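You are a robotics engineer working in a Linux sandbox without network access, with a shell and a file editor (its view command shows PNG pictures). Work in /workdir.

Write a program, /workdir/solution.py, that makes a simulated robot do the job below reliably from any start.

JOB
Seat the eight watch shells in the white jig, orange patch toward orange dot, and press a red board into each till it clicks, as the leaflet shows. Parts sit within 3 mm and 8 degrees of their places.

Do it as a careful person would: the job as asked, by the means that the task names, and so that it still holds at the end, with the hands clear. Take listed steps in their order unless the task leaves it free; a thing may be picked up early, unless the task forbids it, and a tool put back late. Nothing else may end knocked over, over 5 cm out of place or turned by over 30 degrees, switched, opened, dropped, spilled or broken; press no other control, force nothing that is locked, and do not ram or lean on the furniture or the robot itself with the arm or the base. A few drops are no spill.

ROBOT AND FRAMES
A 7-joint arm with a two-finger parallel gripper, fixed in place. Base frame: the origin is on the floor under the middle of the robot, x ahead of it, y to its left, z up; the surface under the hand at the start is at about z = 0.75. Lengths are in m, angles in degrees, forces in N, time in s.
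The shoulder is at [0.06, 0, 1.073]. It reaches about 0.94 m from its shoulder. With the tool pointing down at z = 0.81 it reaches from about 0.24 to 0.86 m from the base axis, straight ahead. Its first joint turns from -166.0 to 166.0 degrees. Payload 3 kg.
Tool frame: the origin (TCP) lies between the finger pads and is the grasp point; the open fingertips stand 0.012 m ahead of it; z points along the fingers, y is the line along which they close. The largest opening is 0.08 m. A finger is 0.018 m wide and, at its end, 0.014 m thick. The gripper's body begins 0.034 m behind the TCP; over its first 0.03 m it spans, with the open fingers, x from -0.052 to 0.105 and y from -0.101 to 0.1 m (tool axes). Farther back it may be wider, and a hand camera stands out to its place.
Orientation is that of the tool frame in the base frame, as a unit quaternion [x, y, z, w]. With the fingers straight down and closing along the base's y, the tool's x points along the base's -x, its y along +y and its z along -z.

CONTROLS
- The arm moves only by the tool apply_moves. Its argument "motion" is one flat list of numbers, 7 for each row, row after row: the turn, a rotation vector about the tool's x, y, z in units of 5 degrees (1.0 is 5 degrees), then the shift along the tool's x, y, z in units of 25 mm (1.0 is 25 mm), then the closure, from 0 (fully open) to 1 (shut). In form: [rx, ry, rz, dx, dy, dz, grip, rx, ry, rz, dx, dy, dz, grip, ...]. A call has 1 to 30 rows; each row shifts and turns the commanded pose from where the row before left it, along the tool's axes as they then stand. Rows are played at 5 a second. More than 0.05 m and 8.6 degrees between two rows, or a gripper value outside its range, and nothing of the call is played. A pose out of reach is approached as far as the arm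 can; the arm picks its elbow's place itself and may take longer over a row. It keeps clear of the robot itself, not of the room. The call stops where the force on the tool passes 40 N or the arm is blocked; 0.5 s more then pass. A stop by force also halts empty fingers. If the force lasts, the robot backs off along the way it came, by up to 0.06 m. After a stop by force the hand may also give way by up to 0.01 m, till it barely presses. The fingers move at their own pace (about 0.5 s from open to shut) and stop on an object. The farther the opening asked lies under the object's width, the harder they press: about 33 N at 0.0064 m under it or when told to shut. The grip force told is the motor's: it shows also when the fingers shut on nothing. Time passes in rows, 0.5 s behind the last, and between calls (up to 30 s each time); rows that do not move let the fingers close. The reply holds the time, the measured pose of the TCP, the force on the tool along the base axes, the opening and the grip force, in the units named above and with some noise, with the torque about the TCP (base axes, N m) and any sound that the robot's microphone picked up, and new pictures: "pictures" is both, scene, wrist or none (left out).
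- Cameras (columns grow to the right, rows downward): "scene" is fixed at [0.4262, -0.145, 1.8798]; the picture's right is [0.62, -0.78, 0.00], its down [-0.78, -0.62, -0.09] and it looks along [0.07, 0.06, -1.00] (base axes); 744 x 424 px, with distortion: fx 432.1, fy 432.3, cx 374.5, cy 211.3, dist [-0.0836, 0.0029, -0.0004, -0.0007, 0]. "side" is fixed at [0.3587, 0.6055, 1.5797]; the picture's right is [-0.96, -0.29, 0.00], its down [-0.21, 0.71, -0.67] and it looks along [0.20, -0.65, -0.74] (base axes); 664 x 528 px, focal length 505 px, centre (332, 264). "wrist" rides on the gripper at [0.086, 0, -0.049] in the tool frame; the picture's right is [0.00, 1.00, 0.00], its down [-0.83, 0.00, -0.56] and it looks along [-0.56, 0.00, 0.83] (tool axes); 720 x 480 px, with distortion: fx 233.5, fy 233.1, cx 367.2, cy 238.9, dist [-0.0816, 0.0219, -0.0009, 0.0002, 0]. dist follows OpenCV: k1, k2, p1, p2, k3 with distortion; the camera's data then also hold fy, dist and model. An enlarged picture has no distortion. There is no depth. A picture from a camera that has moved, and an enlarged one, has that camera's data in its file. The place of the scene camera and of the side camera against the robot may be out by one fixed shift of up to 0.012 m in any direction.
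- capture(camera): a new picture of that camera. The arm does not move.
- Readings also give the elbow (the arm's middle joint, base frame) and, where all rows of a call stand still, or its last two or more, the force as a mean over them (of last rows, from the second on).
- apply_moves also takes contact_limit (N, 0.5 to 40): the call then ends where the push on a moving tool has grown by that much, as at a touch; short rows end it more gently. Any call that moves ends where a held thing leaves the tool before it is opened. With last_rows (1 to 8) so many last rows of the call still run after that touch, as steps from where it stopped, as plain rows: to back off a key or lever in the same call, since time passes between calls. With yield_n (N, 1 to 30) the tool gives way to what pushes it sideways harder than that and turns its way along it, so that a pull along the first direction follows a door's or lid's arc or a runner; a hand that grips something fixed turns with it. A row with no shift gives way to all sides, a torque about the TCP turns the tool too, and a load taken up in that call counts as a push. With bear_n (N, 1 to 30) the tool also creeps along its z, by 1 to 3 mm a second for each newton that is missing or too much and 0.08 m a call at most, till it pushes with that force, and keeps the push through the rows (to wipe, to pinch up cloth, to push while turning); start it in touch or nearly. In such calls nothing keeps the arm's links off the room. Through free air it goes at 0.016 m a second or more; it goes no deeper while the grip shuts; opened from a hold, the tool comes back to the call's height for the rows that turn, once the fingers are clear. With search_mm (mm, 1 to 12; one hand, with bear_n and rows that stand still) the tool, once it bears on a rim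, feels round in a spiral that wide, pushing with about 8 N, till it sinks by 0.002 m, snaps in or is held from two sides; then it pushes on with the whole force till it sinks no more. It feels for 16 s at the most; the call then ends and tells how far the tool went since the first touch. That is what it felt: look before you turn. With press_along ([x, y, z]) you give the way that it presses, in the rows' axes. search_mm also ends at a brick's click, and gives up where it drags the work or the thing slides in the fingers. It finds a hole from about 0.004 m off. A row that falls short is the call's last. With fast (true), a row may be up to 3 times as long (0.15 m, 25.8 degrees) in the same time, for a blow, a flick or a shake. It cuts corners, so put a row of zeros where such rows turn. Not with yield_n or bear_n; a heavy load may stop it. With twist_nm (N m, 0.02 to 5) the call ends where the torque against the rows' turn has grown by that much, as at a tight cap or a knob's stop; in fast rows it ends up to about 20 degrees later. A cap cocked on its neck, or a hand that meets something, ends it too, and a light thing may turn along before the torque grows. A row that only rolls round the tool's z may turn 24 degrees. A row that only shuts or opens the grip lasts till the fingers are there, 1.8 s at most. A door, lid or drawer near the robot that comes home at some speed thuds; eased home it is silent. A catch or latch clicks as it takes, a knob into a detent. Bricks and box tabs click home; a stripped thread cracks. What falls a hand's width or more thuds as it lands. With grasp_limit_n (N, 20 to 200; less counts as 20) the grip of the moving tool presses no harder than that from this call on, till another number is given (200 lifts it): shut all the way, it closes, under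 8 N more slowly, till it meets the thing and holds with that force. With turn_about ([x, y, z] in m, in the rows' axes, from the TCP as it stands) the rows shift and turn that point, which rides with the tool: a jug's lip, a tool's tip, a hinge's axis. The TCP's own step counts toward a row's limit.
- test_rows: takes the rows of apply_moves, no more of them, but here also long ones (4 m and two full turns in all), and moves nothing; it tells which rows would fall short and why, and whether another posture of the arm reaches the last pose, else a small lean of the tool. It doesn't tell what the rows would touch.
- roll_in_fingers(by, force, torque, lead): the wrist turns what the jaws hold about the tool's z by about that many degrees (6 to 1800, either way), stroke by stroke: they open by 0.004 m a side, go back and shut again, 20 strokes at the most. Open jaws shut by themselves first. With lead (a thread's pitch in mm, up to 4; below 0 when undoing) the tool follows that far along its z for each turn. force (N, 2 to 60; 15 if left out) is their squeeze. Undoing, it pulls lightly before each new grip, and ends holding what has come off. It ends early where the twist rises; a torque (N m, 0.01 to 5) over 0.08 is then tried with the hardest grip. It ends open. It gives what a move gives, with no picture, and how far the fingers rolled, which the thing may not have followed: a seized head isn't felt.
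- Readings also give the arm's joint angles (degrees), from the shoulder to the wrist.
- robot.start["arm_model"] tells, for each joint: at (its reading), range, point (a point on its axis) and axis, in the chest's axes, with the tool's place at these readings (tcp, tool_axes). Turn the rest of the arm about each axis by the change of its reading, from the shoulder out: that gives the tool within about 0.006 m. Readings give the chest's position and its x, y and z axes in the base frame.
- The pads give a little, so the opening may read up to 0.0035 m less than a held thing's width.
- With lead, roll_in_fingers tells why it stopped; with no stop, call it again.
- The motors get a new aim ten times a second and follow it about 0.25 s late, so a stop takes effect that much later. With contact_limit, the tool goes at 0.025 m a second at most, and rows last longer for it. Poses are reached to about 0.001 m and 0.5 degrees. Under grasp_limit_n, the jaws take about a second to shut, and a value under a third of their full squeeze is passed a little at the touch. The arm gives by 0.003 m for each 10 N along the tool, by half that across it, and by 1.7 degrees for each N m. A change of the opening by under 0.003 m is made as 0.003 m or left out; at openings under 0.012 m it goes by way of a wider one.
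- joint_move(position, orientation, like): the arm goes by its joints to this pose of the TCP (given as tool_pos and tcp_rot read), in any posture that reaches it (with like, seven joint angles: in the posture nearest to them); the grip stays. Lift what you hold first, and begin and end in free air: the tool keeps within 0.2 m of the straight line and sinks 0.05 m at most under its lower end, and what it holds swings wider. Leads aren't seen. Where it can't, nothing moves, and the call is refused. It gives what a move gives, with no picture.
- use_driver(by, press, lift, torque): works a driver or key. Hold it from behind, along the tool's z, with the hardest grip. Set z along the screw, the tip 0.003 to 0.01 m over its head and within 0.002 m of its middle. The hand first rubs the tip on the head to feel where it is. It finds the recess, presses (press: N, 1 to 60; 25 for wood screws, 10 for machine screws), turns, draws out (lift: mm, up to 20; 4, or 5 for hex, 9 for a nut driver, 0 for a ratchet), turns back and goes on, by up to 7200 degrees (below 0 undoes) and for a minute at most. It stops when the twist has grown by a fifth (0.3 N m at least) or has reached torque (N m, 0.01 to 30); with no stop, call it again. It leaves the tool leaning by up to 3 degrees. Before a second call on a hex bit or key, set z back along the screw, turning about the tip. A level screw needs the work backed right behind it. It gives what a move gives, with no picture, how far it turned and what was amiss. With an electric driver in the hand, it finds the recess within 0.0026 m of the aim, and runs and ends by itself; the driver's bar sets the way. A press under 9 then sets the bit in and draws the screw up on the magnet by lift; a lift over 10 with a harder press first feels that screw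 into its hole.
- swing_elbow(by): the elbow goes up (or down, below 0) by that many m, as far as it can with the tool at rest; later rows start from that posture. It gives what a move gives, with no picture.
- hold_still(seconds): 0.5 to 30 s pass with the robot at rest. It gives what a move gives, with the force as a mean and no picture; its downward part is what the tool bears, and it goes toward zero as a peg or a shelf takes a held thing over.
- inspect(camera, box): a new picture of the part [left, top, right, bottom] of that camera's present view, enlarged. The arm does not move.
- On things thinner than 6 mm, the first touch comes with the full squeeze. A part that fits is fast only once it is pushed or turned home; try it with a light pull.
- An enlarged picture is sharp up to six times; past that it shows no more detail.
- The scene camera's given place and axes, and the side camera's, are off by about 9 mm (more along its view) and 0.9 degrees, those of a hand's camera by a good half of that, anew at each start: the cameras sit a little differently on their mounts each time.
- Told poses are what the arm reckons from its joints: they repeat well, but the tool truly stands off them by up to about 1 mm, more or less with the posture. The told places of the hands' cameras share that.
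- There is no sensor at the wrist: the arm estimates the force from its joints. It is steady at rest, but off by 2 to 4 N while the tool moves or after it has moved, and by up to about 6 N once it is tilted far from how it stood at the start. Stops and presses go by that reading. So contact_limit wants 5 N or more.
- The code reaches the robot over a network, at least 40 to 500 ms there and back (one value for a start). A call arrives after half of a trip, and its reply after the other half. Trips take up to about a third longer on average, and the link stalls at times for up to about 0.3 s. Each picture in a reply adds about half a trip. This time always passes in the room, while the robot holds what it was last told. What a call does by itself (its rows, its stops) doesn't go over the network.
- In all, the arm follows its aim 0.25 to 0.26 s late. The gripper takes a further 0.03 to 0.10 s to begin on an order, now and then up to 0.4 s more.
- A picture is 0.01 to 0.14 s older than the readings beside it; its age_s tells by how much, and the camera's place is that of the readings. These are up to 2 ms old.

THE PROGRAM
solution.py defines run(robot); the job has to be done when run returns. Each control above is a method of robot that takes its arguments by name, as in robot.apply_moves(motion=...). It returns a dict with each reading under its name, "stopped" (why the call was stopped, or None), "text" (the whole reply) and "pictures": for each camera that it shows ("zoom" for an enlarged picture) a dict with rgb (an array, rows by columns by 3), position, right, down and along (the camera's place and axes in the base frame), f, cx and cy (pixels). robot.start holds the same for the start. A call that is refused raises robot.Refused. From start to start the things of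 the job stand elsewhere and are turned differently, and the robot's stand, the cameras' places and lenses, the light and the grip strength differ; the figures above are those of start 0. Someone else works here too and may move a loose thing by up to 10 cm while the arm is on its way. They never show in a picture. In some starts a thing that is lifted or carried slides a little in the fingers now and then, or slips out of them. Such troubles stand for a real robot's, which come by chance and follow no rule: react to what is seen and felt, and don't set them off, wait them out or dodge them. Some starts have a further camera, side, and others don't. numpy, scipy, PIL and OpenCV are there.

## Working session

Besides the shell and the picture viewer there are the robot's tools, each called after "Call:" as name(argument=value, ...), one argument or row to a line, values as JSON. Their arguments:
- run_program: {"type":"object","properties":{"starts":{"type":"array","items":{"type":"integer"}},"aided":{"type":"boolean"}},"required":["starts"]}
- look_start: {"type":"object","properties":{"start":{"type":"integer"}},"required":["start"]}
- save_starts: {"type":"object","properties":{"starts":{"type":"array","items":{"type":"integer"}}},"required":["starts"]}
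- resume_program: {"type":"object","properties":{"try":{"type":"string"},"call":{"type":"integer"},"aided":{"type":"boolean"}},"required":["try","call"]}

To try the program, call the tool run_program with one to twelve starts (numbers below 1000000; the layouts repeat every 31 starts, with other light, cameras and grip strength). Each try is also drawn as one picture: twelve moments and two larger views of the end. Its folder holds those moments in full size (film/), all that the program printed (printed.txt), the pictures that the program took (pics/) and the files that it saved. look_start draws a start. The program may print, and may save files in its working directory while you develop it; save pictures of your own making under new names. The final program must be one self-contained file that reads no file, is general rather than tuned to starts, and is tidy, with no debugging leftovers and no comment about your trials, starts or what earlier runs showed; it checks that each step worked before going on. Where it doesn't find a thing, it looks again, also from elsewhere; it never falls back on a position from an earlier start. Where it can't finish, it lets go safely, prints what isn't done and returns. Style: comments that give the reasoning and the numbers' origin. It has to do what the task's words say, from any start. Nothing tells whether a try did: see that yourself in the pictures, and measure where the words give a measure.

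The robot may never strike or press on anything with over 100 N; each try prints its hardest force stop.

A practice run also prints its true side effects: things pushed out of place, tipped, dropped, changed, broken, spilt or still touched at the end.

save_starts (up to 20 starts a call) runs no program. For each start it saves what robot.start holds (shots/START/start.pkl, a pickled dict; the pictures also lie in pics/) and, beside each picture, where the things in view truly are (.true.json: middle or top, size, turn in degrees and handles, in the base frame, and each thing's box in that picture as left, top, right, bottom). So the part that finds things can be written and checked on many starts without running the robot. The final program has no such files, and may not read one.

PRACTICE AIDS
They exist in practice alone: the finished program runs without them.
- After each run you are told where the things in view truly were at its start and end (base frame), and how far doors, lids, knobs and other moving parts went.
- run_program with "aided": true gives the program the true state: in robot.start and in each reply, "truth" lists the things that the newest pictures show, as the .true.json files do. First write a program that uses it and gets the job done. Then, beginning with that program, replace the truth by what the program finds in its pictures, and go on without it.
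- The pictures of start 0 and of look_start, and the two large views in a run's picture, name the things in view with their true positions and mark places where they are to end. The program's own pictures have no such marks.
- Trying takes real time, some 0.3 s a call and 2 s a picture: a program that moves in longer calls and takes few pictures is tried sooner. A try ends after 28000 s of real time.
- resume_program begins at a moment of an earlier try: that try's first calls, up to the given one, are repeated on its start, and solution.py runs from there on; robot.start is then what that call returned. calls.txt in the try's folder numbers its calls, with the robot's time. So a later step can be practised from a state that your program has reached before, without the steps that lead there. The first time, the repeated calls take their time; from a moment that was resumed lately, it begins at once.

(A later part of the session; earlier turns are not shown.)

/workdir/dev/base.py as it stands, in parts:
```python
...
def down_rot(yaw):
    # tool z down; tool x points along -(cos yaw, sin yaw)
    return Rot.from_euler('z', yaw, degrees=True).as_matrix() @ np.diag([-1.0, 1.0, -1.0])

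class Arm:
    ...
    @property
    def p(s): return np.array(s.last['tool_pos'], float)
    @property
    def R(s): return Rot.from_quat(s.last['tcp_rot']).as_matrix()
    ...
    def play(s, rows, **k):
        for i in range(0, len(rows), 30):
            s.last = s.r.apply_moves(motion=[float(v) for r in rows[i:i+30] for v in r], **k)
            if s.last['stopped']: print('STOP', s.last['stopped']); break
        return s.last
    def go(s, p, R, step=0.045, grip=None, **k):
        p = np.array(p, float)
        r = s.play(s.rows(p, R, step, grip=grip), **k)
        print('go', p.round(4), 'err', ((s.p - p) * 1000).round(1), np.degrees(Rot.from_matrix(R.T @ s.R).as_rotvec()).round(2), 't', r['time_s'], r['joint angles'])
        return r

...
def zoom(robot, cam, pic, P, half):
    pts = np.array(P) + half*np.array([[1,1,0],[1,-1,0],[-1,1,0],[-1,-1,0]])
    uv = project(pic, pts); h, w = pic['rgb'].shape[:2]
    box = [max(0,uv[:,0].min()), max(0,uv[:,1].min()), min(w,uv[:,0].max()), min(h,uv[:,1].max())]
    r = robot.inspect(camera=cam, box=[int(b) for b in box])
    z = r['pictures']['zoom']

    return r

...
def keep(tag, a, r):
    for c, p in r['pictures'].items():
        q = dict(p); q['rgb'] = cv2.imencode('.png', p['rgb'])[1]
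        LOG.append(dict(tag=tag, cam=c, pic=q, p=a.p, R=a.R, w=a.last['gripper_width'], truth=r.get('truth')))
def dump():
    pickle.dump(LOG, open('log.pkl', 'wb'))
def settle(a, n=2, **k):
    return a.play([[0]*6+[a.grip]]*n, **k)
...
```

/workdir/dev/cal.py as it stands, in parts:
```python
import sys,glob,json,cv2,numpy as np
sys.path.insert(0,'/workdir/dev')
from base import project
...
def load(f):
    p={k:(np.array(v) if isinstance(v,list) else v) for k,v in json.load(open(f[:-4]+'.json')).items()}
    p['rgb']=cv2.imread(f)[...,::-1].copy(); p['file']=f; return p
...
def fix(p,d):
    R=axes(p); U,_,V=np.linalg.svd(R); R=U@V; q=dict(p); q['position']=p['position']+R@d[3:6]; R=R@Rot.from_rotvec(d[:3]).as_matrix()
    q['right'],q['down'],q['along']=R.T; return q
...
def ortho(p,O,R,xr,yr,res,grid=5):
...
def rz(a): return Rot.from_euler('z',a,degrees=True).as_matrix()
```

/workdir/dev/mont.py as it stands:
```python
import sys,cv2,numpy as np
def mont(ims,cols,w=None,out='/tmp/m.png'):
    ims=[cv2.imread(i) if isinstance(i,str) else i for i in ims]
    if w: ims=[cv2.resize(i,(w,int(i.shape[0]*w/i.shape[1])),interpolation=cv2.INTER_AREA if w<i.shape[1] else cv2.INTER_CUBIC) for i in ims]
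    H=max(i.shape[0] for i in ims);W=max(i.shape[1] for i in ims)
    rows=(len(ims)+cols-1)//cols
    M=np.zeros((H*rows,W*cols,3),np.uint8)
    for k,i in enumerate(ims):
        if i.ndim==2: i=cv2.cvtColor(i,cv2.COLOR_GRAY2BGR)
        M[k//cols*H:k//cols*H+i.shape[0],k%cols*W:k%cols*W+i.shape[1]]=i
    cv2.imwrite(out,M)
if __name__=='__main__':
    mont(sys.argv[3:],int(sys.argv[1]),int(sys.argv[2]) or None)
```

View /tmp/m.png

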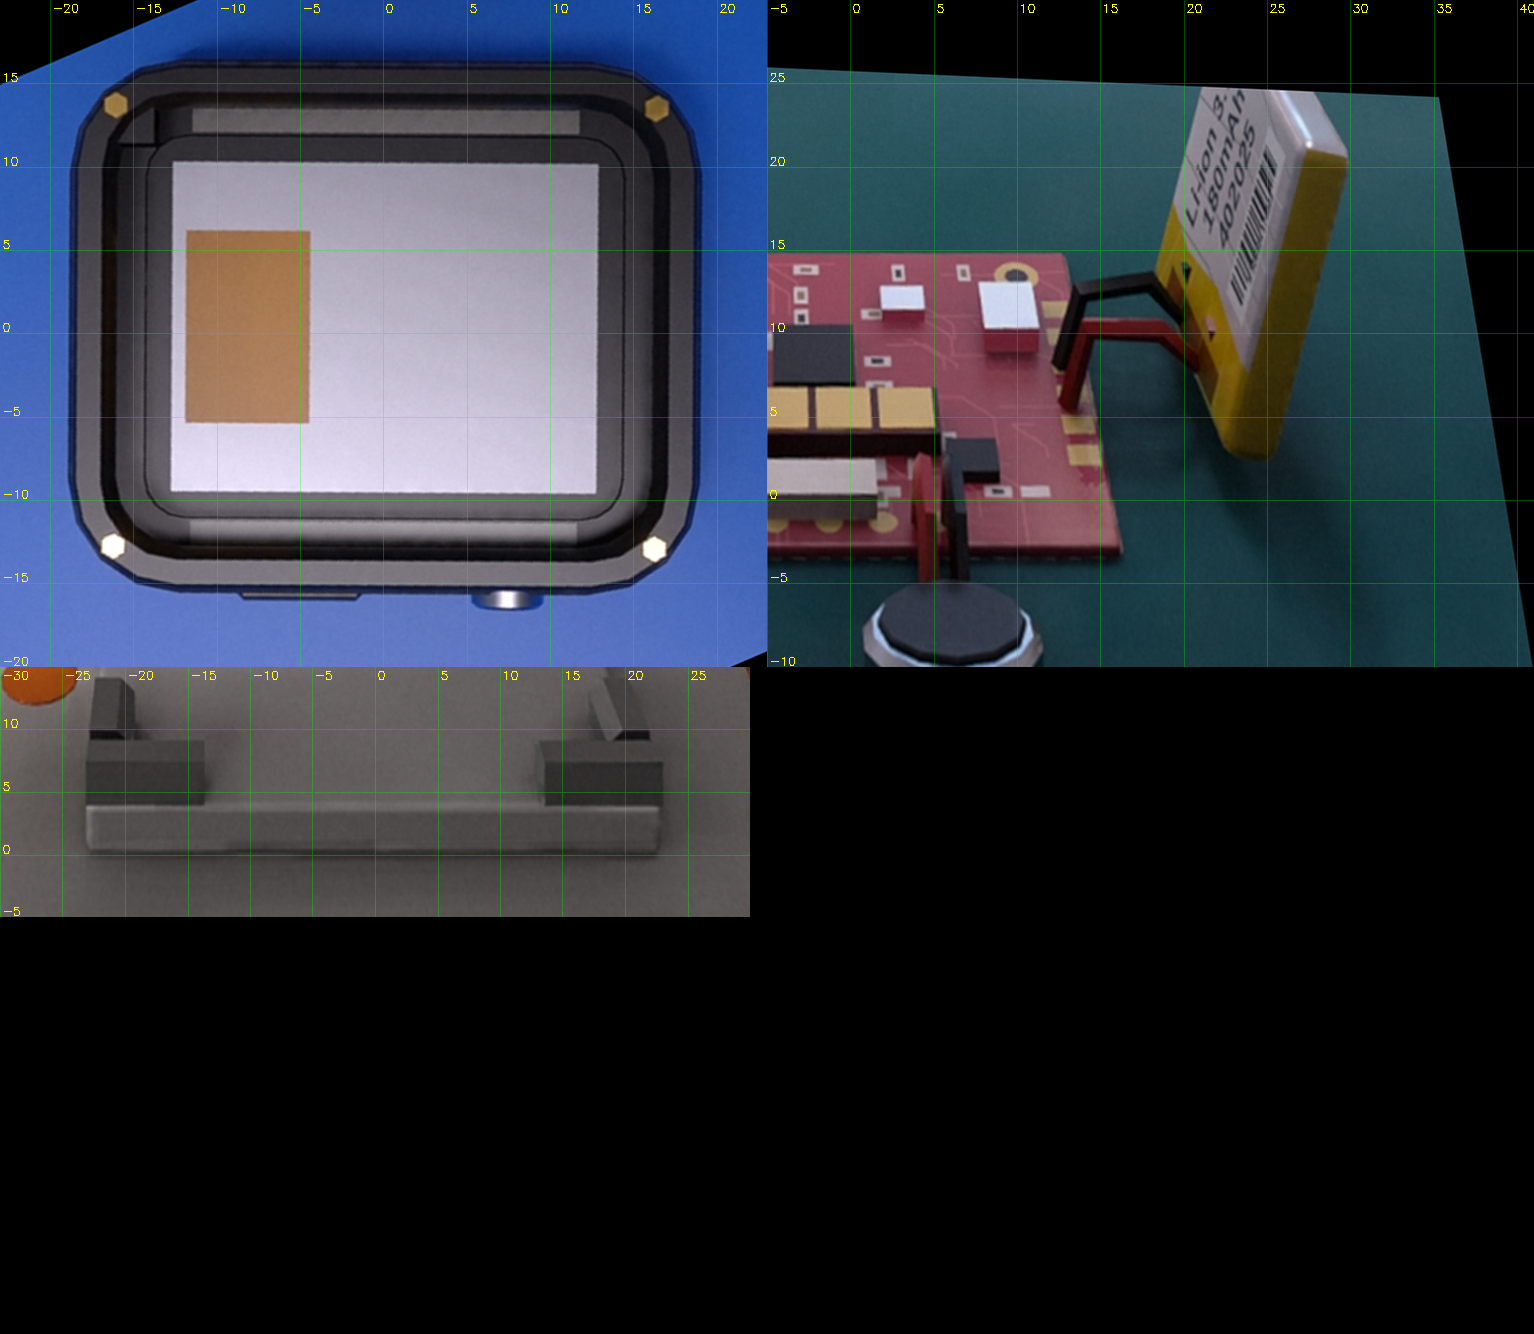

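```bash
cd /workdir; cat > /tmp/t.py <<'EOF'
import sys; sys.path.insert(0,'/workdir/dev')
from cal import *; from mont import mont
import pickle
ims=[]
for s in range(16):
    st=pickle.load(open(f'shots/{s}/start.pkl','rb'))
    T={}
    for c in ['scene','wrist','side']:
        for t in json.load(open(f'shots/{s}/pics/000_{c}.true.json'))['things']:
            T[tuple(t['centre'])]=t
    sh=np.array(st['chest position'])+np.array(st['chest axes']).T@st['arm_model']['point'][0]
    d=[]
    for t in T.values():
        if 'board' in t['name']:
            c=np.array(t['centre']);f=lambda o:round(float(np.linalg.norm((c+rz(t['yaw'])@o-sh)[:2])),3)
            d.append((f([0.0185,0.007,0]),f([-0.007,0.007,0]),f([-0.002,-0.016,0])))
    d.sort()
    ds=[np.linalg.norm((t['centre']-sh)[:2]) for t in T.values() if 'shell' in t['name']]
    w=st['pictures']['wrist'];R=Rot.from_quat(st['tcp_rot']).as_matrix()
    print(s,sh.round(3),d[0][0],d[-2][0],d[-1],'shell',round(min(ds),2),round(max(ds),2),'cam',(R.T@(w['position']-st['tool_pos'])).round(4),(R.T@w['along']).round(3),w['f'],w['rgb'].shape[:2],st['pictures']['scene']['f'],st['pictures']['scene']['position'].round(2))
    im=ortho(st['pictures']['scene'],np.array([0,0,0.75]),rz(-90),(-950,750),(100,1250),3.6,200)
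    cv2.putText(im,str(s),(30,50),0,1,(0,0,255),2);ims.append(im)
mont(ims,4)
EOF
python3 /tmp/t.py
```

```text
0 [0.06  0.    1.073] 0.512 0.784 (0.808, 0.783, 0.796) shell 0.53 0.7 cam [ 0.0843  0.0004 -0.0492] [-0.562  0.001  0.827] 233.5 (480, 720) 432.1 [ 0.43 -0.14  1.88]
1 [0.06  0.    1.073] 0.444 0.801 (0.821, 0.822, 0.845) shell 0.61 0.76 cam [ 0.0841  0.0002 -0.0492] [-0.563  0.001  0.827] 233.5 (480, 720) 366.5 [0.69 0.03 1.88]
2 [ 0.06  -0.     1.073] 0.463 0.734 (0.846, 0.853, 0.873) shell 0.54 0.72 cam [ 0.0845  0.0004 -0.049 ] [-0.562  0.     0.827] 233.5 (480, 720) 456.0 [ 0.4  -0.27  1.84]
3 [0.06  0.    1.073] 0.58 0.811 (0.875, 0.886, 0.863) shell 0.67 0.85 cam [ 0.0843  0.0004 -0.0492] [-0.562  0.002  0.827] 233.5 (480, 720) 427.4 [0.3  0.04 1.83]
4 [ 0.06  -0.     1.073] 0.451 0.683 (0.713, 0.691, 0.707) shell 0.48 0.67 cam [ 0.0845  0.0005 -0.0494] [-0.561  0.     0.828] 233.5 (480, 720) 360.2 [ 0.33 -0.23  1.83]
5 [ 0.06  -0.     1.073] 0.429 0.777 (0.877, 0.902, 0.894) shell 0.66 0.85 cam [ 0.0842  0.0006 -0.0494] [-0.562 -0.001  0.827] 233.5 (480, 720) 403.3 [0.33 0.21 1.84]
6 [ 0.06  -0.     1.073] 0.409 0.71 (0.842, 0.829, 0.811) shell 0.56 0.72 cam [ 0.0839  0.0006 -0.0495] [-0.562  0.002  0.827] 233.5 (480, 720) 533.7 [0.01 0.23 2.15]
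7 [0.06  0.    1.073] 0.452 0.78 (0.784, 0.784, 0.761) shell 0.65 0.79 cam [ 0.084   0.0005 -0.0497] [-0.563 -0.     0.827] 233.5 (480, 720) 393.4 [ 0.35 -0.02  1.84]
8 [0.06  0.    1.073] 0.507 0.738 (0.857, 0.882, 0.881) shell 0.57 0.75 cam [ 0.0844  0.0006 -0.049 ] [-0.563  0.     0.827] 233.5 (480, 720) 530.7 [0.75 0.03 1.84]
9 [0.06  0.    1.073] 0.405 0.68 (0.802, 0.785, 0.771) shell 0.62 0.8 cam [ 0.0845  0.     -0.0492] [-0.562 -0.001  0.827] 233.5 (480, 720) 508.2 [0.29 0.   1.82]
10 [0.06  0.    1.073] 0.412 0.726 (0.82, 0.809, 0.79) shell 0.66 0.82 cam [ 0.0841  0.0005 -0.0493] [-0.562 -0.001  0.827] 233.5 (480, 720) 533.7 [0.07 0.36 2.1 ]
11 [0.06  0.    1.073] 0.426 0.786 (0.847, 0.85, 0.872) shell 0.56 0.75 cam [ 0.0842  0.0004 -0.0493] [-0.563  0.001  0.827] 233.5 (480, 720) 533.7 [0.36 0.02 1.83]
12 [ 0.06  -0.     1.073] 0.414 0.85 (0.851, 0.831, 0.849) shell 0.46 0.64 cam [ 0.0842  0.0006 -0.0494] [-0.562 -0.     0.827] 233.5 (480, 720) 391.6 [ 0.3  -0.01  1.86]
13 [0.06  0.    1.073] 0.453 0.724 (0.854, 0.836, 0.824) shell 0.7 0.88 cam [ 0.0844  0.0002 -0.0493] [-0.564 -0.     0.826] 233.5 (480, 720) 510.6 [0.38 0.14 1.85]
14 [0.06  0.    1.073] 0.479 0.707 (0.731, 0.745, 0.761) shell 0.47 0.64 cam [ 0.084   0.0003 -0.0493] [-0.563 -0.002  0.826] 233.5 (480, 720) 438.2 [ 0.35 -0.39  1.78]
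15 [0.06  0.    1.073] 0.43 0.791 (0.809, 0.784, 0.793) shell 0.62 0.79 cam [ 0.084   0.0005 -0.0493] [-0.563 -0.001  0.826] 233.5 (480, 720) 353.4 [0.33 0.29 1.84]
```

View /tmp/m.png

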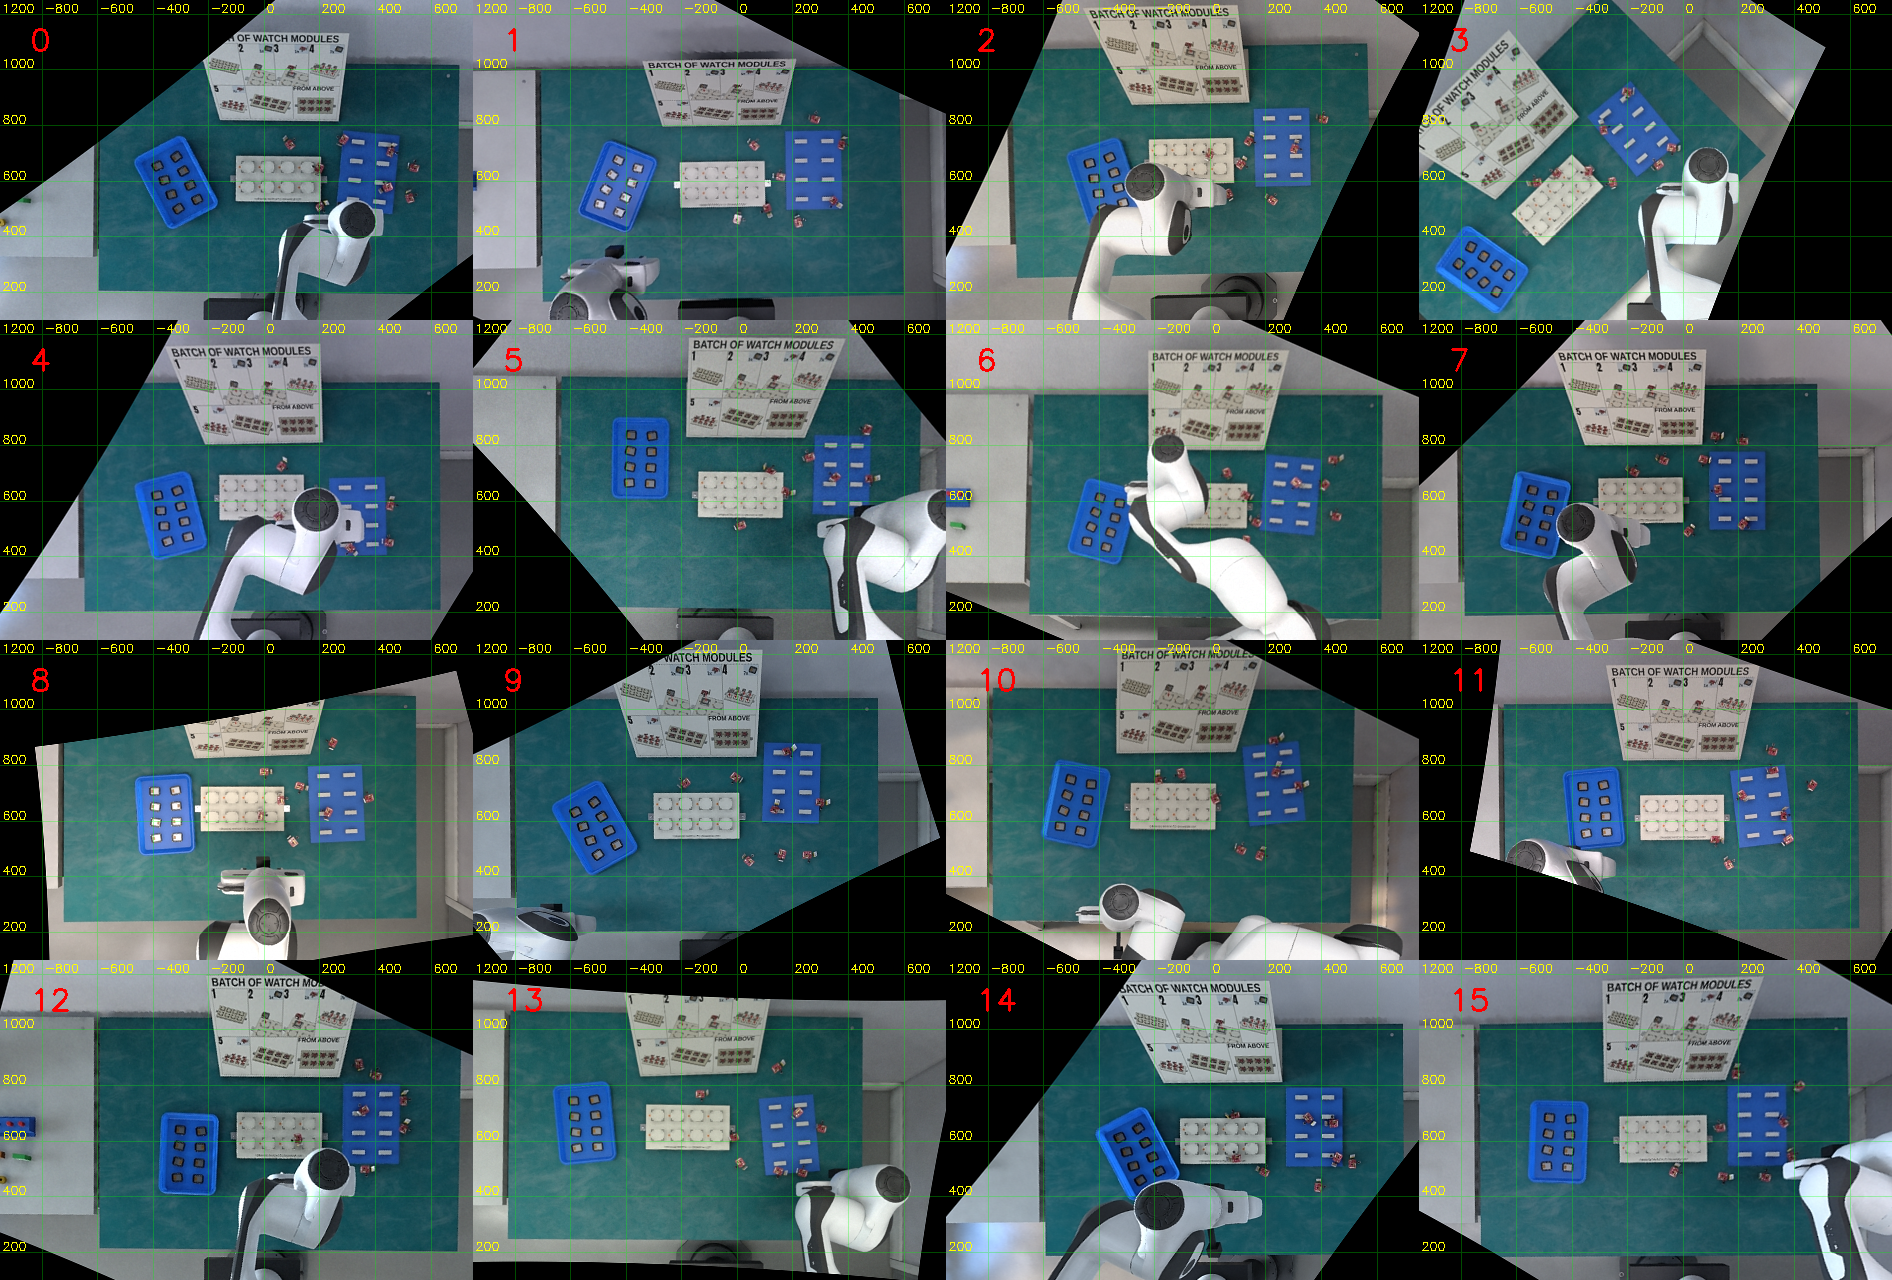

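```bash
cd /workdir; cat dev/base.py > solution.py; cat >> solution.py <<'EOF'
def rz(a): return Rot.from_euler('z',a,degrees=True).as_matrix()
def show(r): print('   ', {k: v for k, v in r.items() if k not in ('text','pictures','truth','chest position','chest axes','elbow','joint angles','tcp_rot',"joints allow a turn about the tool's z of")})
def run(robot):
  try:
    a = Arm(robot)
    def pic(tag, P, half=0.035):
        r = settle(a,1,pictures='wrist'); keep(tag+'_full', a, r); keep(tag, a, zoom(robot, 'wrist', r['pictures']['wrist'], P, half))
    def fine(P, R):
        for i in range(3): a.go(P, R)
    S = np.array([0.5121,0.4149,0.754]); R = down_rot(-113.3)
    a.go(S+[0,0,0.07], R, grip=0.42); pic('shell', S)
    fine(S+[0,0,0.025], R)
    r = a.go(S+[0,0,0.005], R, step=0.001, contact_limit=6); show(r)
    a.go(S+[0,0,0.0135], R)
    a.grip = 1; show(settle(a,1,grasp_limit_n=20)); h = a.p-S; print('held', h)
    a.go(S+[0,0,0.07], R)
    N = np.array([0.6451,0.158,0.766]); R = down_rot(-90); h = rz(23.3)@h
    a.go(N+[0,0,0.06], R); pic('heldshell', N+[0,0,0.025], 0.05)
    fine(N+h+[0,0,0.006], R)
    for i in range(4):
        r = a.play([[0,0,0,0,0,0.04,1]]*2, contact_limit=6); show(r)
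        if r['stopped']: break
    a.grip = 0.48; show(settle(a,1))
    a.go(N+[0,0,0.06], R); pic('seated', N)
    B = np.array([0.472,-0.222,0.75]) + rz(15) @ [-0.0073,0.0071,0]; g = np.array([0.027,0,0.021])
    R = down_rot(15)
    a.go(B+rz(15)@g+[0,0,0.06], R, grip=0.6); pic('board', B)
    fine(B+rz(15)@g+[0,0,0.015], R)
    a.go(B+rz(15)@g, R); h = rz(-15)@(a.p-B); h[1]=0; print(h)
    a.grip = 1; show(settle(a,1))
    a.go(a.p+[0,0,0.06], R)
    R = down_rot(-90); h = rz(-90)@h
    a.go(N+h+[0,0,0.045], R); pic('heldboard', N+[0,0,0.028], 0.045)
    fine(N+h+[0,0,0.012], R); pic('heldboard', N+[0,0,0.01], 0.028)
    for i in range(6):
        r = a.play([[0,0,0,0,0,0.04,1]]*2, contact_limit=5); show(r)
        if r['stopped']: break
    pic('in', N+[0,0,0.005], 0.028)
    a.grip = 0.68; show(settle(a,1))
    a.go(a.p+[0,0,0.03], R); pic('in', N+[0,0,0.005], 0.028)
    R = down_rot(0)
    a.go(N+[0,0,0.055], R, grip=1)
    fine(N+[0,0,0.024], R)
    for i in range(16):
        r = a.play([[0,0,0,0,0,0.04,1]]); show(r)
        if r['stopped'] or abs(r['ft_force'][2])>30: break
    pic('press', N+[0,0,0.005], 0.028)
    a.go(N+[0,0,0.055], R); pic('done', N+[0,0,0.005], 0.028)
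    for y in (0.55,0.25,-0.1):
        a.go([0.6,y,1.05], down_rot(-80), grip=0); keep('survey', a, settle(a,1,pictures='wrist'))
  finally:
    dump()
EOF
```

```text
(no output)
```

Call:
run_program(
  starts=[1],
  aided=true,
)

```text
start 1: the program ran to its end; ended at 100 s after 84 calls; force stops 0; side effects: none; picture: runs/006_start1/film.png
truly, at the start (base frame, m): bare watch shell middle [0.542, 0.483, 0.759], turned -106.0 degrees; bare watch shell middle [0.512, 0.415, 0.759], turned -113.0 degrees; bare watch shell middle [0.593, 0.46, 0.759], turned 56.0 degrees; bare watch shell middle [0.563, 0.392, 0.759], turned -116.0 degrees; bare watch shell middle [0.644, 0.438, 0.759], turned -125.0 degrees; bare watch shell middle [0.614, 0.37, 0.759], turned 70.0 degrees; bare watch shell middle [0.695, 0.415, 0.759], turned -115.0 degrees; bare watch shell middle [0.666, 0.347, 0.759], turned -104.0 degrees; red watch board middle [0.472, -0.222, 0.761], turned 15.0 degrees; red watch board middle [0.84, -0.28, 0.761], turned 73.0 degrees; red watch board middle [0.484, -0.009, 0.761], turned -16.0 degrees; red watch board middle [0.636, -0.15, 0.762], turned 78.0 degrees; red watch board middle [0.75, -0.065, 0.761], turned 47.0 degrees; red watch board middle [0.506, -0.103, 0.766], turned -162.0 degrees; red watch board middle [0.743, -0.387, 0.762], turned -15.0 degrees; red watch board middle [0.529, -0.344, 0.77], turned -132.0 degrees
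truly, at the end (base frame, m): bare watch shell middle [0.542, 0.483, 0.759], turned -106.0 degrees; bare watch shell middle [0.645, 0.158, 0.771], turned -90.0 degrees; bare watch shell middle [0.593, 0.46, 0.759], turned 56.0 degrees; bare watch shell middle [0.563, 0.392, 0.759], turned -116.0 degrees; bare watch shell middle [0.644, 0.438, 0.759], turned -125.0 degrees; bare watch shell middle [0.614, 0.37, 0.759], turned 70.0 degrees; bare watch shell middle [0.695, 0.415, 0.759], turned -115.0 degrees; bare watch shell middle [0.666, 0.347, 0.759], turned -104.0 degrees; red watch board middle [0.638, 0.151, 0.781], turned -89.0 degrees; red watch board middle [0.84, -0.28, 0.761], turned 73.0 degrees; red watch board middle [0.484, -0.009, 0.761], turned -16.0 degrees; red watch board middle [0.636, -0.15, 0.762], turned 78.0 degrees; red watch board middle [0.75, -0.065, 0.761], turned 47.0 degrees; red watch board middle [0.506, -0.103, 0.766], turned -162.0 degrees; red watch board middle [0.743, -0.387, 0.762], turned -15.0 degrees; red watch board middle [0.529, -0.344, 0.77], turned -132.0 degrees
': 6.0}
    {'stopped': None, 'time_s': 76.6, 'tool_pos': [0.6445, 0.1582, 0.7858], 'ft_force': [-1.0, 1.6, 5.8], 'moment': [-0.24, -0.16, -0.03], 'gripper_width': 0.0, 'gripper_force': 6.3}
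    {'stopped': None, 'time_s': 77.5, 'tool_pos': [0.645, 0.1584, 0.7856], 'ft_force': [-1.4, 1.6, 8.1], 'moment': [-0.23, -0.16, -0.04], 'gripper_width': 0.0, 'gripper_force': 6.0}
    {'stopped': None, 'time_s': 78.4, 'tool_pos': [0.6452, 0.1585, 0.7856], 'ft_force': [-2.8, 1.5, 10.5], 'moment': [-0.23, -0.13, -0.04], 'gripper_width': 0.0, 'gripper_force': 6.3}
    {'stopped': None, 'time_s': 79.3, 'tool_pos': [0.6452, 0.1585, 0.7856], 'ft_force': [-1.3, 0.9, 12.1], 'moment': [-0.24, -0.14, -0.03], 'gripper_width': 0.0, 'gripper_force': 5.4}
    {'stopped': None, 'time_s': 80.2, 'tool_pos': [0.6453, 0.1587, 0.7855], 'ft_force': [-1.9, 0.8, 14.2], 'moment': [-0.24, -0.14, -0.04], 'gripper_width': 0.0, 'gripper_force': 6.3}
    {'stopped': None, 'time_s': 81.1, 'tool_pos': [0.6453, 0.1586, 0.7854], 'ft_force': [-1.5, 2.1, 16.1], 'moment': [-0.23, -0.14, -0.04], 'gripper_width': 0.0, 'gripper_force': 6.1}
    {'stopped': None, 'time_s': 82.0, 'tool_pos': [0.6449, 0.1583, 0.7847], 'ft_force': [-3.7, 0.7, 16.9], 'moment': [-0.35, -0.04, -0.15], 'gripper_width': 0.0, 'gripper_force': 5.9, 'heard': 'snap'}
    {'stopped': None, 'time_s': 83.0, 'tool_pos': [0.645, 0.1583, 0.7847], 'ft_force': [-4.2, 0.7, 19.4], 'moment': [-0.37, -0.03, -0.13], 'gripper_width': 0.0, 'gripper_force': 5.8}
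    {'stopped': None, 'time_s': 83.9, 'tool_pos': [0.645, 0.1583, 0.7847], 'ft_force': [-4.3, 0.6, 20.9], 'moment': [-0.33, -0.01, -0.09], 'gripper_width': 0.0, 'gripper_force': 6.3}
    {'stopped': None, 'time_s': 84.8, 'tool_pos': [0.645, 0.1584, 0.7847], 'ft_force': [-5.2, 0.5, 23.3], 'moment': [-0.35, 0.0, -0.09], 'gripper_width': 0.0, 'gripper_force': 6.2}
    {'stopped': None, 'time_s': 85.7, 'tool_pos': [0.645, 0.1584, 0.7846], 'ft_force': [-6.2, 0.4, 25.6], 'moment': [-0.35, 0.01, -0.1], 'gripper_width': 0.0, 'gripper_force': 6.4}
go [0.6451 0.158  0.821 ] err [ -0.9   0.1 -11.5] [ 0.11  0.23 -0.11] t 88.0 [64.0, 49.8, -51.7, 110.6, 53.6, 48.1, -17.6]
go [0.6  0.55 1.05] err [-2.   0.9  0.2] [-0.15 -0.18  0.02] t 92.3 [70.2, 61.2, -61.4, 45.7, 50.1, 92.0, 111.2]
go [0.6  0.25 1.05] err [-1.  -0.2  0.3] [-0.03  0.32  0.18] t 95.5 [95.0, 40.4, -84.8, 107.6, 42.6, 73.4, 77.2]
go [ 0.6  -0.1   1.05] err [0.3 0.1 0.1] [-0.25  0.06  0.02] t 98.9 [72.2, 28.8, -90.9, 118.4, 32.2, 65.8, 46.7]
```

```bash
cd /workdir; cat runs/006_start1/printed.txt | sed "s/'gripper_/'/g; s/'stopped': None, //; s/'moment': \[[^]]*\], //" | cut -c1-220; cd runs/006_start1/pics;  python3 - <<'EOF'
import sys,glob; sys.path.insert(0,'/workdir/dev')
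from mont import *
z=sorted(glob.glob('*zoom.png'));w=sorted(glob.glob('*wrist.png'))
mont([cv2.imread(f)[::-1,::-1] for f in z[1:]+w[-3:]],3,600,out='/tmp/a.png')
EOF
```

```text
go [0.5121 0.4149 0.824 ] err [ 0.7 -1.7 -1.3] [ 0.06 -0.1  -0.04] t 4.6 [98.7, 59.4, -63.3, 108.0, 64.6, 58.4, 118.7]
go [0.5121 0.4149 0.779 ] err [0.3 0.  1. ] [ 0.13  0.22 -0.04] t 7.7 [95.9, 62.3, -58.5, 106.5, 67.6, 54.9, 117.7]
go [0.5121 0.4149 0.779 ] err [-0.5  0.  -0.9] [-0.38  0.16 -0.04] t 8.8 [96.6, 63.2, -59.1, 106.7, 68.4, 55.0, 117.6]
go [0.5121 0.4149 0.779 ] err [-0.3  0.3  0.7] [ 0.19 -0.29 -0.04] t 9.7 [96.2, 63.1, -59.2, 106.2, 67.8, 55.9, 117.9]
STOP stopped in row 17: the force on the tool changed by as much as was asked; the commanded pose now lies on the row's line, as far along as the tool got
go [0.5121 0.4149 0.759 ] err [0.3 0.5 7. ] [ 0.03 -0.25 -0.04] t 13.8 [95.3, 64.1, -57.8, 105.5, 68.6, 54.7, 117.7]
    {'stopped': "stopped in row 17: the force on the tool changed by as much as was asked; the commanded pose now lies on the row's line, as far along as the tool got", 'time_s': 13.8, 'tool_pos': [0.5124, 0.4154, 0.766]
go [0.5121 0.4149 0.7675] err [-0.2 -0.2 -0.1] [-0.09  0.35 -0.04] t 14.7 [95.6, 63.7, -57.7, 106.1, 69.1, 54.2, 117.2]
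    {'time_s': 16.2, 'tool_pos': [0.5119, 0.4147, 0.7676], 'ft_force': [0.5, -0.7, 1.3], 'mean force': [0.49, -0.69, 1.23], 'width': 0.032, 'force': 20.3}
held [-0.0002 -0.0002  0.0136]
go [0.5121 0.4149 0.824 ] err [0.1 0.2 0.4] [-0.13 -0.22 -0.04] t 17.3 [99.5, 60.4, -64.3, 107.8, 65.4, 59.3, 118.7]
go [0.6451 0.158  0.826 ] err [-1.1  0.  -1.6] [0.16 0.   0.16] t 19.4 [72.6, 58.7, -63.8, 109.8, 64.7, 58.1, 67.9]
go [0.645  0.1577 0.7856] err [ 1.  -0.2  0.1] [-0.08  0.08 -0.16] t 21.8 [69.7, 61.4, -59.4, 108.3, 67.5, 54.9, 66.4]
go [0.645  0.1577 0.7856] err [-0.2  0.4  0.3] [ 0.    0.   -0.16] t 22.7 [69.9, 61.3, -59.4, 108.5, 67.5, 54.8, 66.4]
go [0.645  0.1577 0.7856] err [-0.3 -0.  -0.3] [0.   0.   0.32] t 23.7 [69.9, 61.3, -59.4, 108.6, 67.5, 54.8, 66.8]
    {'time_s': 24.8, 'tool_pos': [0.6446, 0.1578, 0.7831], 'ft_force': [0.7, -0.4, 1.6], 'width': 0.032, 'force': 20.0}
    {'time_s': 25.9, 'tool_pos': [0.6447, 0.1579, 0.7811], 'ft_force': [0.4, 0.9, 0.6], 'width': 0.032, 'force': 19.5}
    {'time_s': 27.1, 'tool_pos': [0.6446, 0.1578, 0.7796], 'ft_force': [0.3, 0.4, 1.4], 'width': 0.032, 'force': 20.0}
    {'time_s': 28.2, 'tool_pos': [0.6448, 0.1578, 0.7796], 'ft_force': [-0.6, 0.2, 5.3], 'width': 0.032, 'force': 20.4}
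    {'time_s': 29.7, 'tool_pos': [0.6448, 0.1578, 0.7796], 'ft_force': [-0.4, 0.4, 0.1], 'mean force': [-0.39, 0.39, 0.24], 'width': 0.0421, 'force': 0.0}
go [0.6451 0.158  0.826 ] err [-0.4 -0.5 -1.9] [-0.    0.16 -0.16] t 30.8 [71.8, 57.3, -62.5, 110.0, 63.5, 56.6, 67.8]
go [ 0.4892 -0.21    0.831 ] err [-0.7  0.3  0.4] [-0.24  0.08 -0.06] t 35.7 [41.1, 34.5, -61.8, 137.4, 54.0, 38.2, -78.3]
go [ 0.4892 -0.21    0.786 ] err [ 0.   0.4 -0.6] [-0.24  0.08  0.07] t 38.4 [33.3, 39.2, -52.1, 135.1, 61.1, 34.8, -82.7]
go [ 0.4892 -0.21    0.786 ] err [ 0.7 -0.6  0.7] [0.44 0.17 0.07] t 39.3 [33.6, 39.1, -52.3, 135.2, 61.1, 34.3, -82.6]
go [ 0.4892 -0.21    0.786 ] err [-0.2 -0.1 -0.3] [ 0.04 -0.34  0.07] t 40.2 [33.1, 38.9, -51.9, 135.2, 61.6, 34.4, -83.2]
go [ 0.4892 -0.21    0.771 ] err [-0.4 -0.2 -0.5] [-0.36  0.07  0.07] t 41.1 [31.8, 41.4, -50.2, 134.0, 64.1, 34.8, -84.7]
[0.02658162 0.         0.0205    ]
    {'time_s': 42.5, 'tool_pos': [0.4888, -0.21, 0.7707], 'ft_force': [-0.8, 1.3, 2.1], 'mean force': [-0.64, 1.2, 2.0], 'width': 0.0164, 'force': 18.2}
go [ 0.4888 -0.21    0.8307] err [0.4 0.7 0.4] [0.45 0.06 0.18] t 43.6 [41.1, 34.3, -61.5, 137.6, 53.9, 37.3, -78.0]
go [0.6451 0.1314 0.8315] err [-0.5 -0.5  1.9] [-0.08  0.57 -0.32] t 47.1 [71.2, 56.8, -64.4, 111.7, 64.2, 57.6, 64.4]
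go [0.6451 0.1314 0.7985] err [ 0.2 -0.7 -0.3] [0.08 0.08 0.  ] t 49.4 [68.6, 59.4, -60.5, 110.3, 66.3, 55.1, 64.2]
go [0.6451 0.1314 0.7985] err [ 0.3 -0.5 -0.5] [0.16 0.16 0.16] t 50.3 [68.6, 59.5, -60.5, 110.3, 66.3, 55.2, 64.2]
go [0.6451 0.1314 0.7985] err [-0.1  0.8  0.8] [-0.08 -0.57 -0.4 ] t 51.2 [69.2, 59.6, -60.7, 110.4, 65.9, 54.8, 64.3]
    {'time_s': 53.7, 'tool_pos': [0.6447, 0.1325, 0.7975], 'ft_force': [0.2, 0.5, 0.2], 'width': 0.0164, 'force': 18.5}
    {'time_s': 54.9, 'tool_pos': [0.6449, 0.1325, 0.7959], 'ft_force': [-0.2, 0.3, 2.6], 'width': 0.0164, 'force': 19.0}
    {'time_s': 56.0, 'tool_pos': [0.6448, 0.1324, 0.7942], 'ft_force': [-0.5, 0.2, 4.3], 'width': 0.0164, 'force': 19.0}
    {'time_s': 57.1, 'tool_pos': [0.6448, 0.1323, 0.7925], 'ft_force': [-1.2, 0.2, 3.9], 'width': 0.0164, 'force': 18.5}
    {'time_s': 58.2, 'tool_pos': [0.6453, 0.1324, 0.7913], 'ft_force': [-1.9, 0.9, 6.7], 'width': 0.0164, 'force': 18.6}
    {'time_s': 59.3, 'tool_pos': [0.6453, 0.1321, 0.7905], 'ft_force': [-1.1, -0.3, 8.3], 'width': 0.0164, 'force': 18.5}
    {'time_s': 62.8, 'tool_pos': [0.6454, 0.1322, 0.7915], 'ft_force': [-0.7, 1.1, 1.3], 'mean force': [-0.63, 0.98, 1.49], 'width': 0.0261, 'force': 0.0}
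go [0.6454 0.1322 0.8215] err [-0.6  0.2 -4.1] [0.08 0.08 0.16] t 63.7 [69.7, 57.2, -61.9, 111.1, 64.0, 55.9, 65.2]
go [0.6451 0.158  0.821 ] err [-0.3  0.1 -0.4] [-0.11 -0.46 -0.11] t 68.2 [65.0, 48.6, -52.7, 111.4, 53.3, 47.9, -17.7]
go [0.6451 0.158  0.79  ] err [ 0.4 -0.6  0.1] [0.11 0.11 0.11] t 69.1 [62.3, 51.5, -49.4, 109.7, 54.9, 46.5, -18.2]
go [0.6451 0.158  0.79  ] err [ 0.3 -0.2  0.3] [0.11 0.11 0.11] t 70.0 [62.3, 51.5, -49.4, 109.7, 54.9, 46.5, -18.2]
go [0.6451 0.158  0.79  ] err [-1.   0.2  0.3] [-0.46 -0.11  0.11] t 70.9 [62.3, 51.1, -49.2, 110.1, 55.4, 46.1, -18.7]
    {'time_s': 72.0, 'tool_pos': [0.644, 0.1584, 0.7887], 'ft_force': [-0.7, 0.8, 0.8], 'width': 0.0, 'force': 6.4}
    {'time_s': 72.9, 'tool_pos': [0.6444, 0.1582, 0.7877], 'ft_force': [-1.2, 0.7, 1.5], 'width': 0.0, 'force': 6.5}
    {'time_s': 73.8, 'tool_pos': [0.6442, 0.1583, 0.7867], 'ft_force': [-1.0, 1.3, 1.4], 'width': 0.0, 'force': 6.4}
    {'time_s': 74.7, 'tool_pos': [0.6442, 0.1582, 0.7859], 'ft_force': [-0.5, 1.5, 1.6], 'width': 0.0, 'force': 6.0}
    {'time_s': 75.7, 'tool_pos': [0.6443, 0.1582, 0.7859], 'ft_force': [-0.6, 1.6, 3.3], 'width': 0.0, 'force': 6.0}
    {'time_s': 76.6, 'tool_pos': [0.6445, 0.1582, 0.7858], 'ft_force': [-1.0, 1.6, 5.8], 'width': 0.0, 'force': 6.3}
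    {'time_s': 77.5, 'tool_pos': [0.645, 0.1584, 0.7856], 'ft_force': [-1.4, 1.6, 8.1], 'width': 0.0, 'force': 6.0}
    {'time_s': 78.4, 'tool_pos': [0.6452, 0.1585, 0.7856], 'ft_force': [-2.8, 1.5, 10.5], 'width': 0.0, 'force': 6.3}
    {'time_s': 79.3, 'tool_pos': [0.6452, 0.1585, 0.7856], 'ft_force': [-1.3, 0.9, 12.1], 'width': 0.0, 'force': 5.4}
    {'time_s': 80.2, 'tool_pos': [0.6453, 0.1587, 0.7855], 'ft_force': [-1.9, 0.8, 14.2], 'width': 0.0, 'force': 6.3}
    {'time_s': 81.1, 'tool_pos': [0.6453, 0.1586, 0.7854], 'ft_force': [-1.5, 2.1, 16.1], 'width': 0.0, 'force': 6.1}
    {'time_s': 82.0, 'tool_pos': [0.6449, 0.1583, 0.7847], 'ft_force': [-3.7, 0.7, 16.9], 'width': 0.0, 'force': 5.9, 'heard': 'snap'}
    {'time_s': 83.0, 'tool_pos': [0.645, 0.1583, 0.7847], 'ft_force': [-4.2, 0.7, 19.4], 'width': 0.0, 'force': 5.8}
    {'time_s': 83.9, 'tool_pos': [0.645, 0.1583, 0.7847], 'ft_force': [-4.3, 0.6, 20.9], 'width': 0.0, 'force': 6.3}
    {'time_s': 84.8, 'tool_pos': [0.645, 0.1584, 0.7847], 'ft_force': [-5.2, 0.5, 23.3], 'width': 0.0, 'force': 6.2}
    {'time_s': 85.7, 'tool_pos': [0.645, 0.1584, 0.7846], 'ft_force': [-6.2, 0.4, 25.6], 'width': 0.0, 'force': 6.4}
go [0.6451 0.158  0.821 ] err [ -0.9   0.1 -11.5] [ 0.11  0.23 -0.11] t 88.0 [64.0, 49.8, -51.7, 110.6, 53.6, 48.1, -17.6]
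go [0.6  0.55 1.05] err [-2.   0.9  0.2] [-0.15 -0.18  0.02] t 92.3 [70.2, 61.2, -61.4, 45.7, 50.1, 92.0, 111.2]
go [0.6  0.25 1.05] err [-1.  -0.2  0.3] [-0.03  0.32  0.18] t 95.5 [95.0, 40.4, -84.8, 107.6, 42.6, 73.4, 77.2]
go [ 0.6  -0.1   1.05] err [0.3 0.1 0.1] [-0.25  0.06  0.02] t 98.9 [72.2, 28.8, -90.9, 118.4, 32.2, 65.8, 46.7]
```

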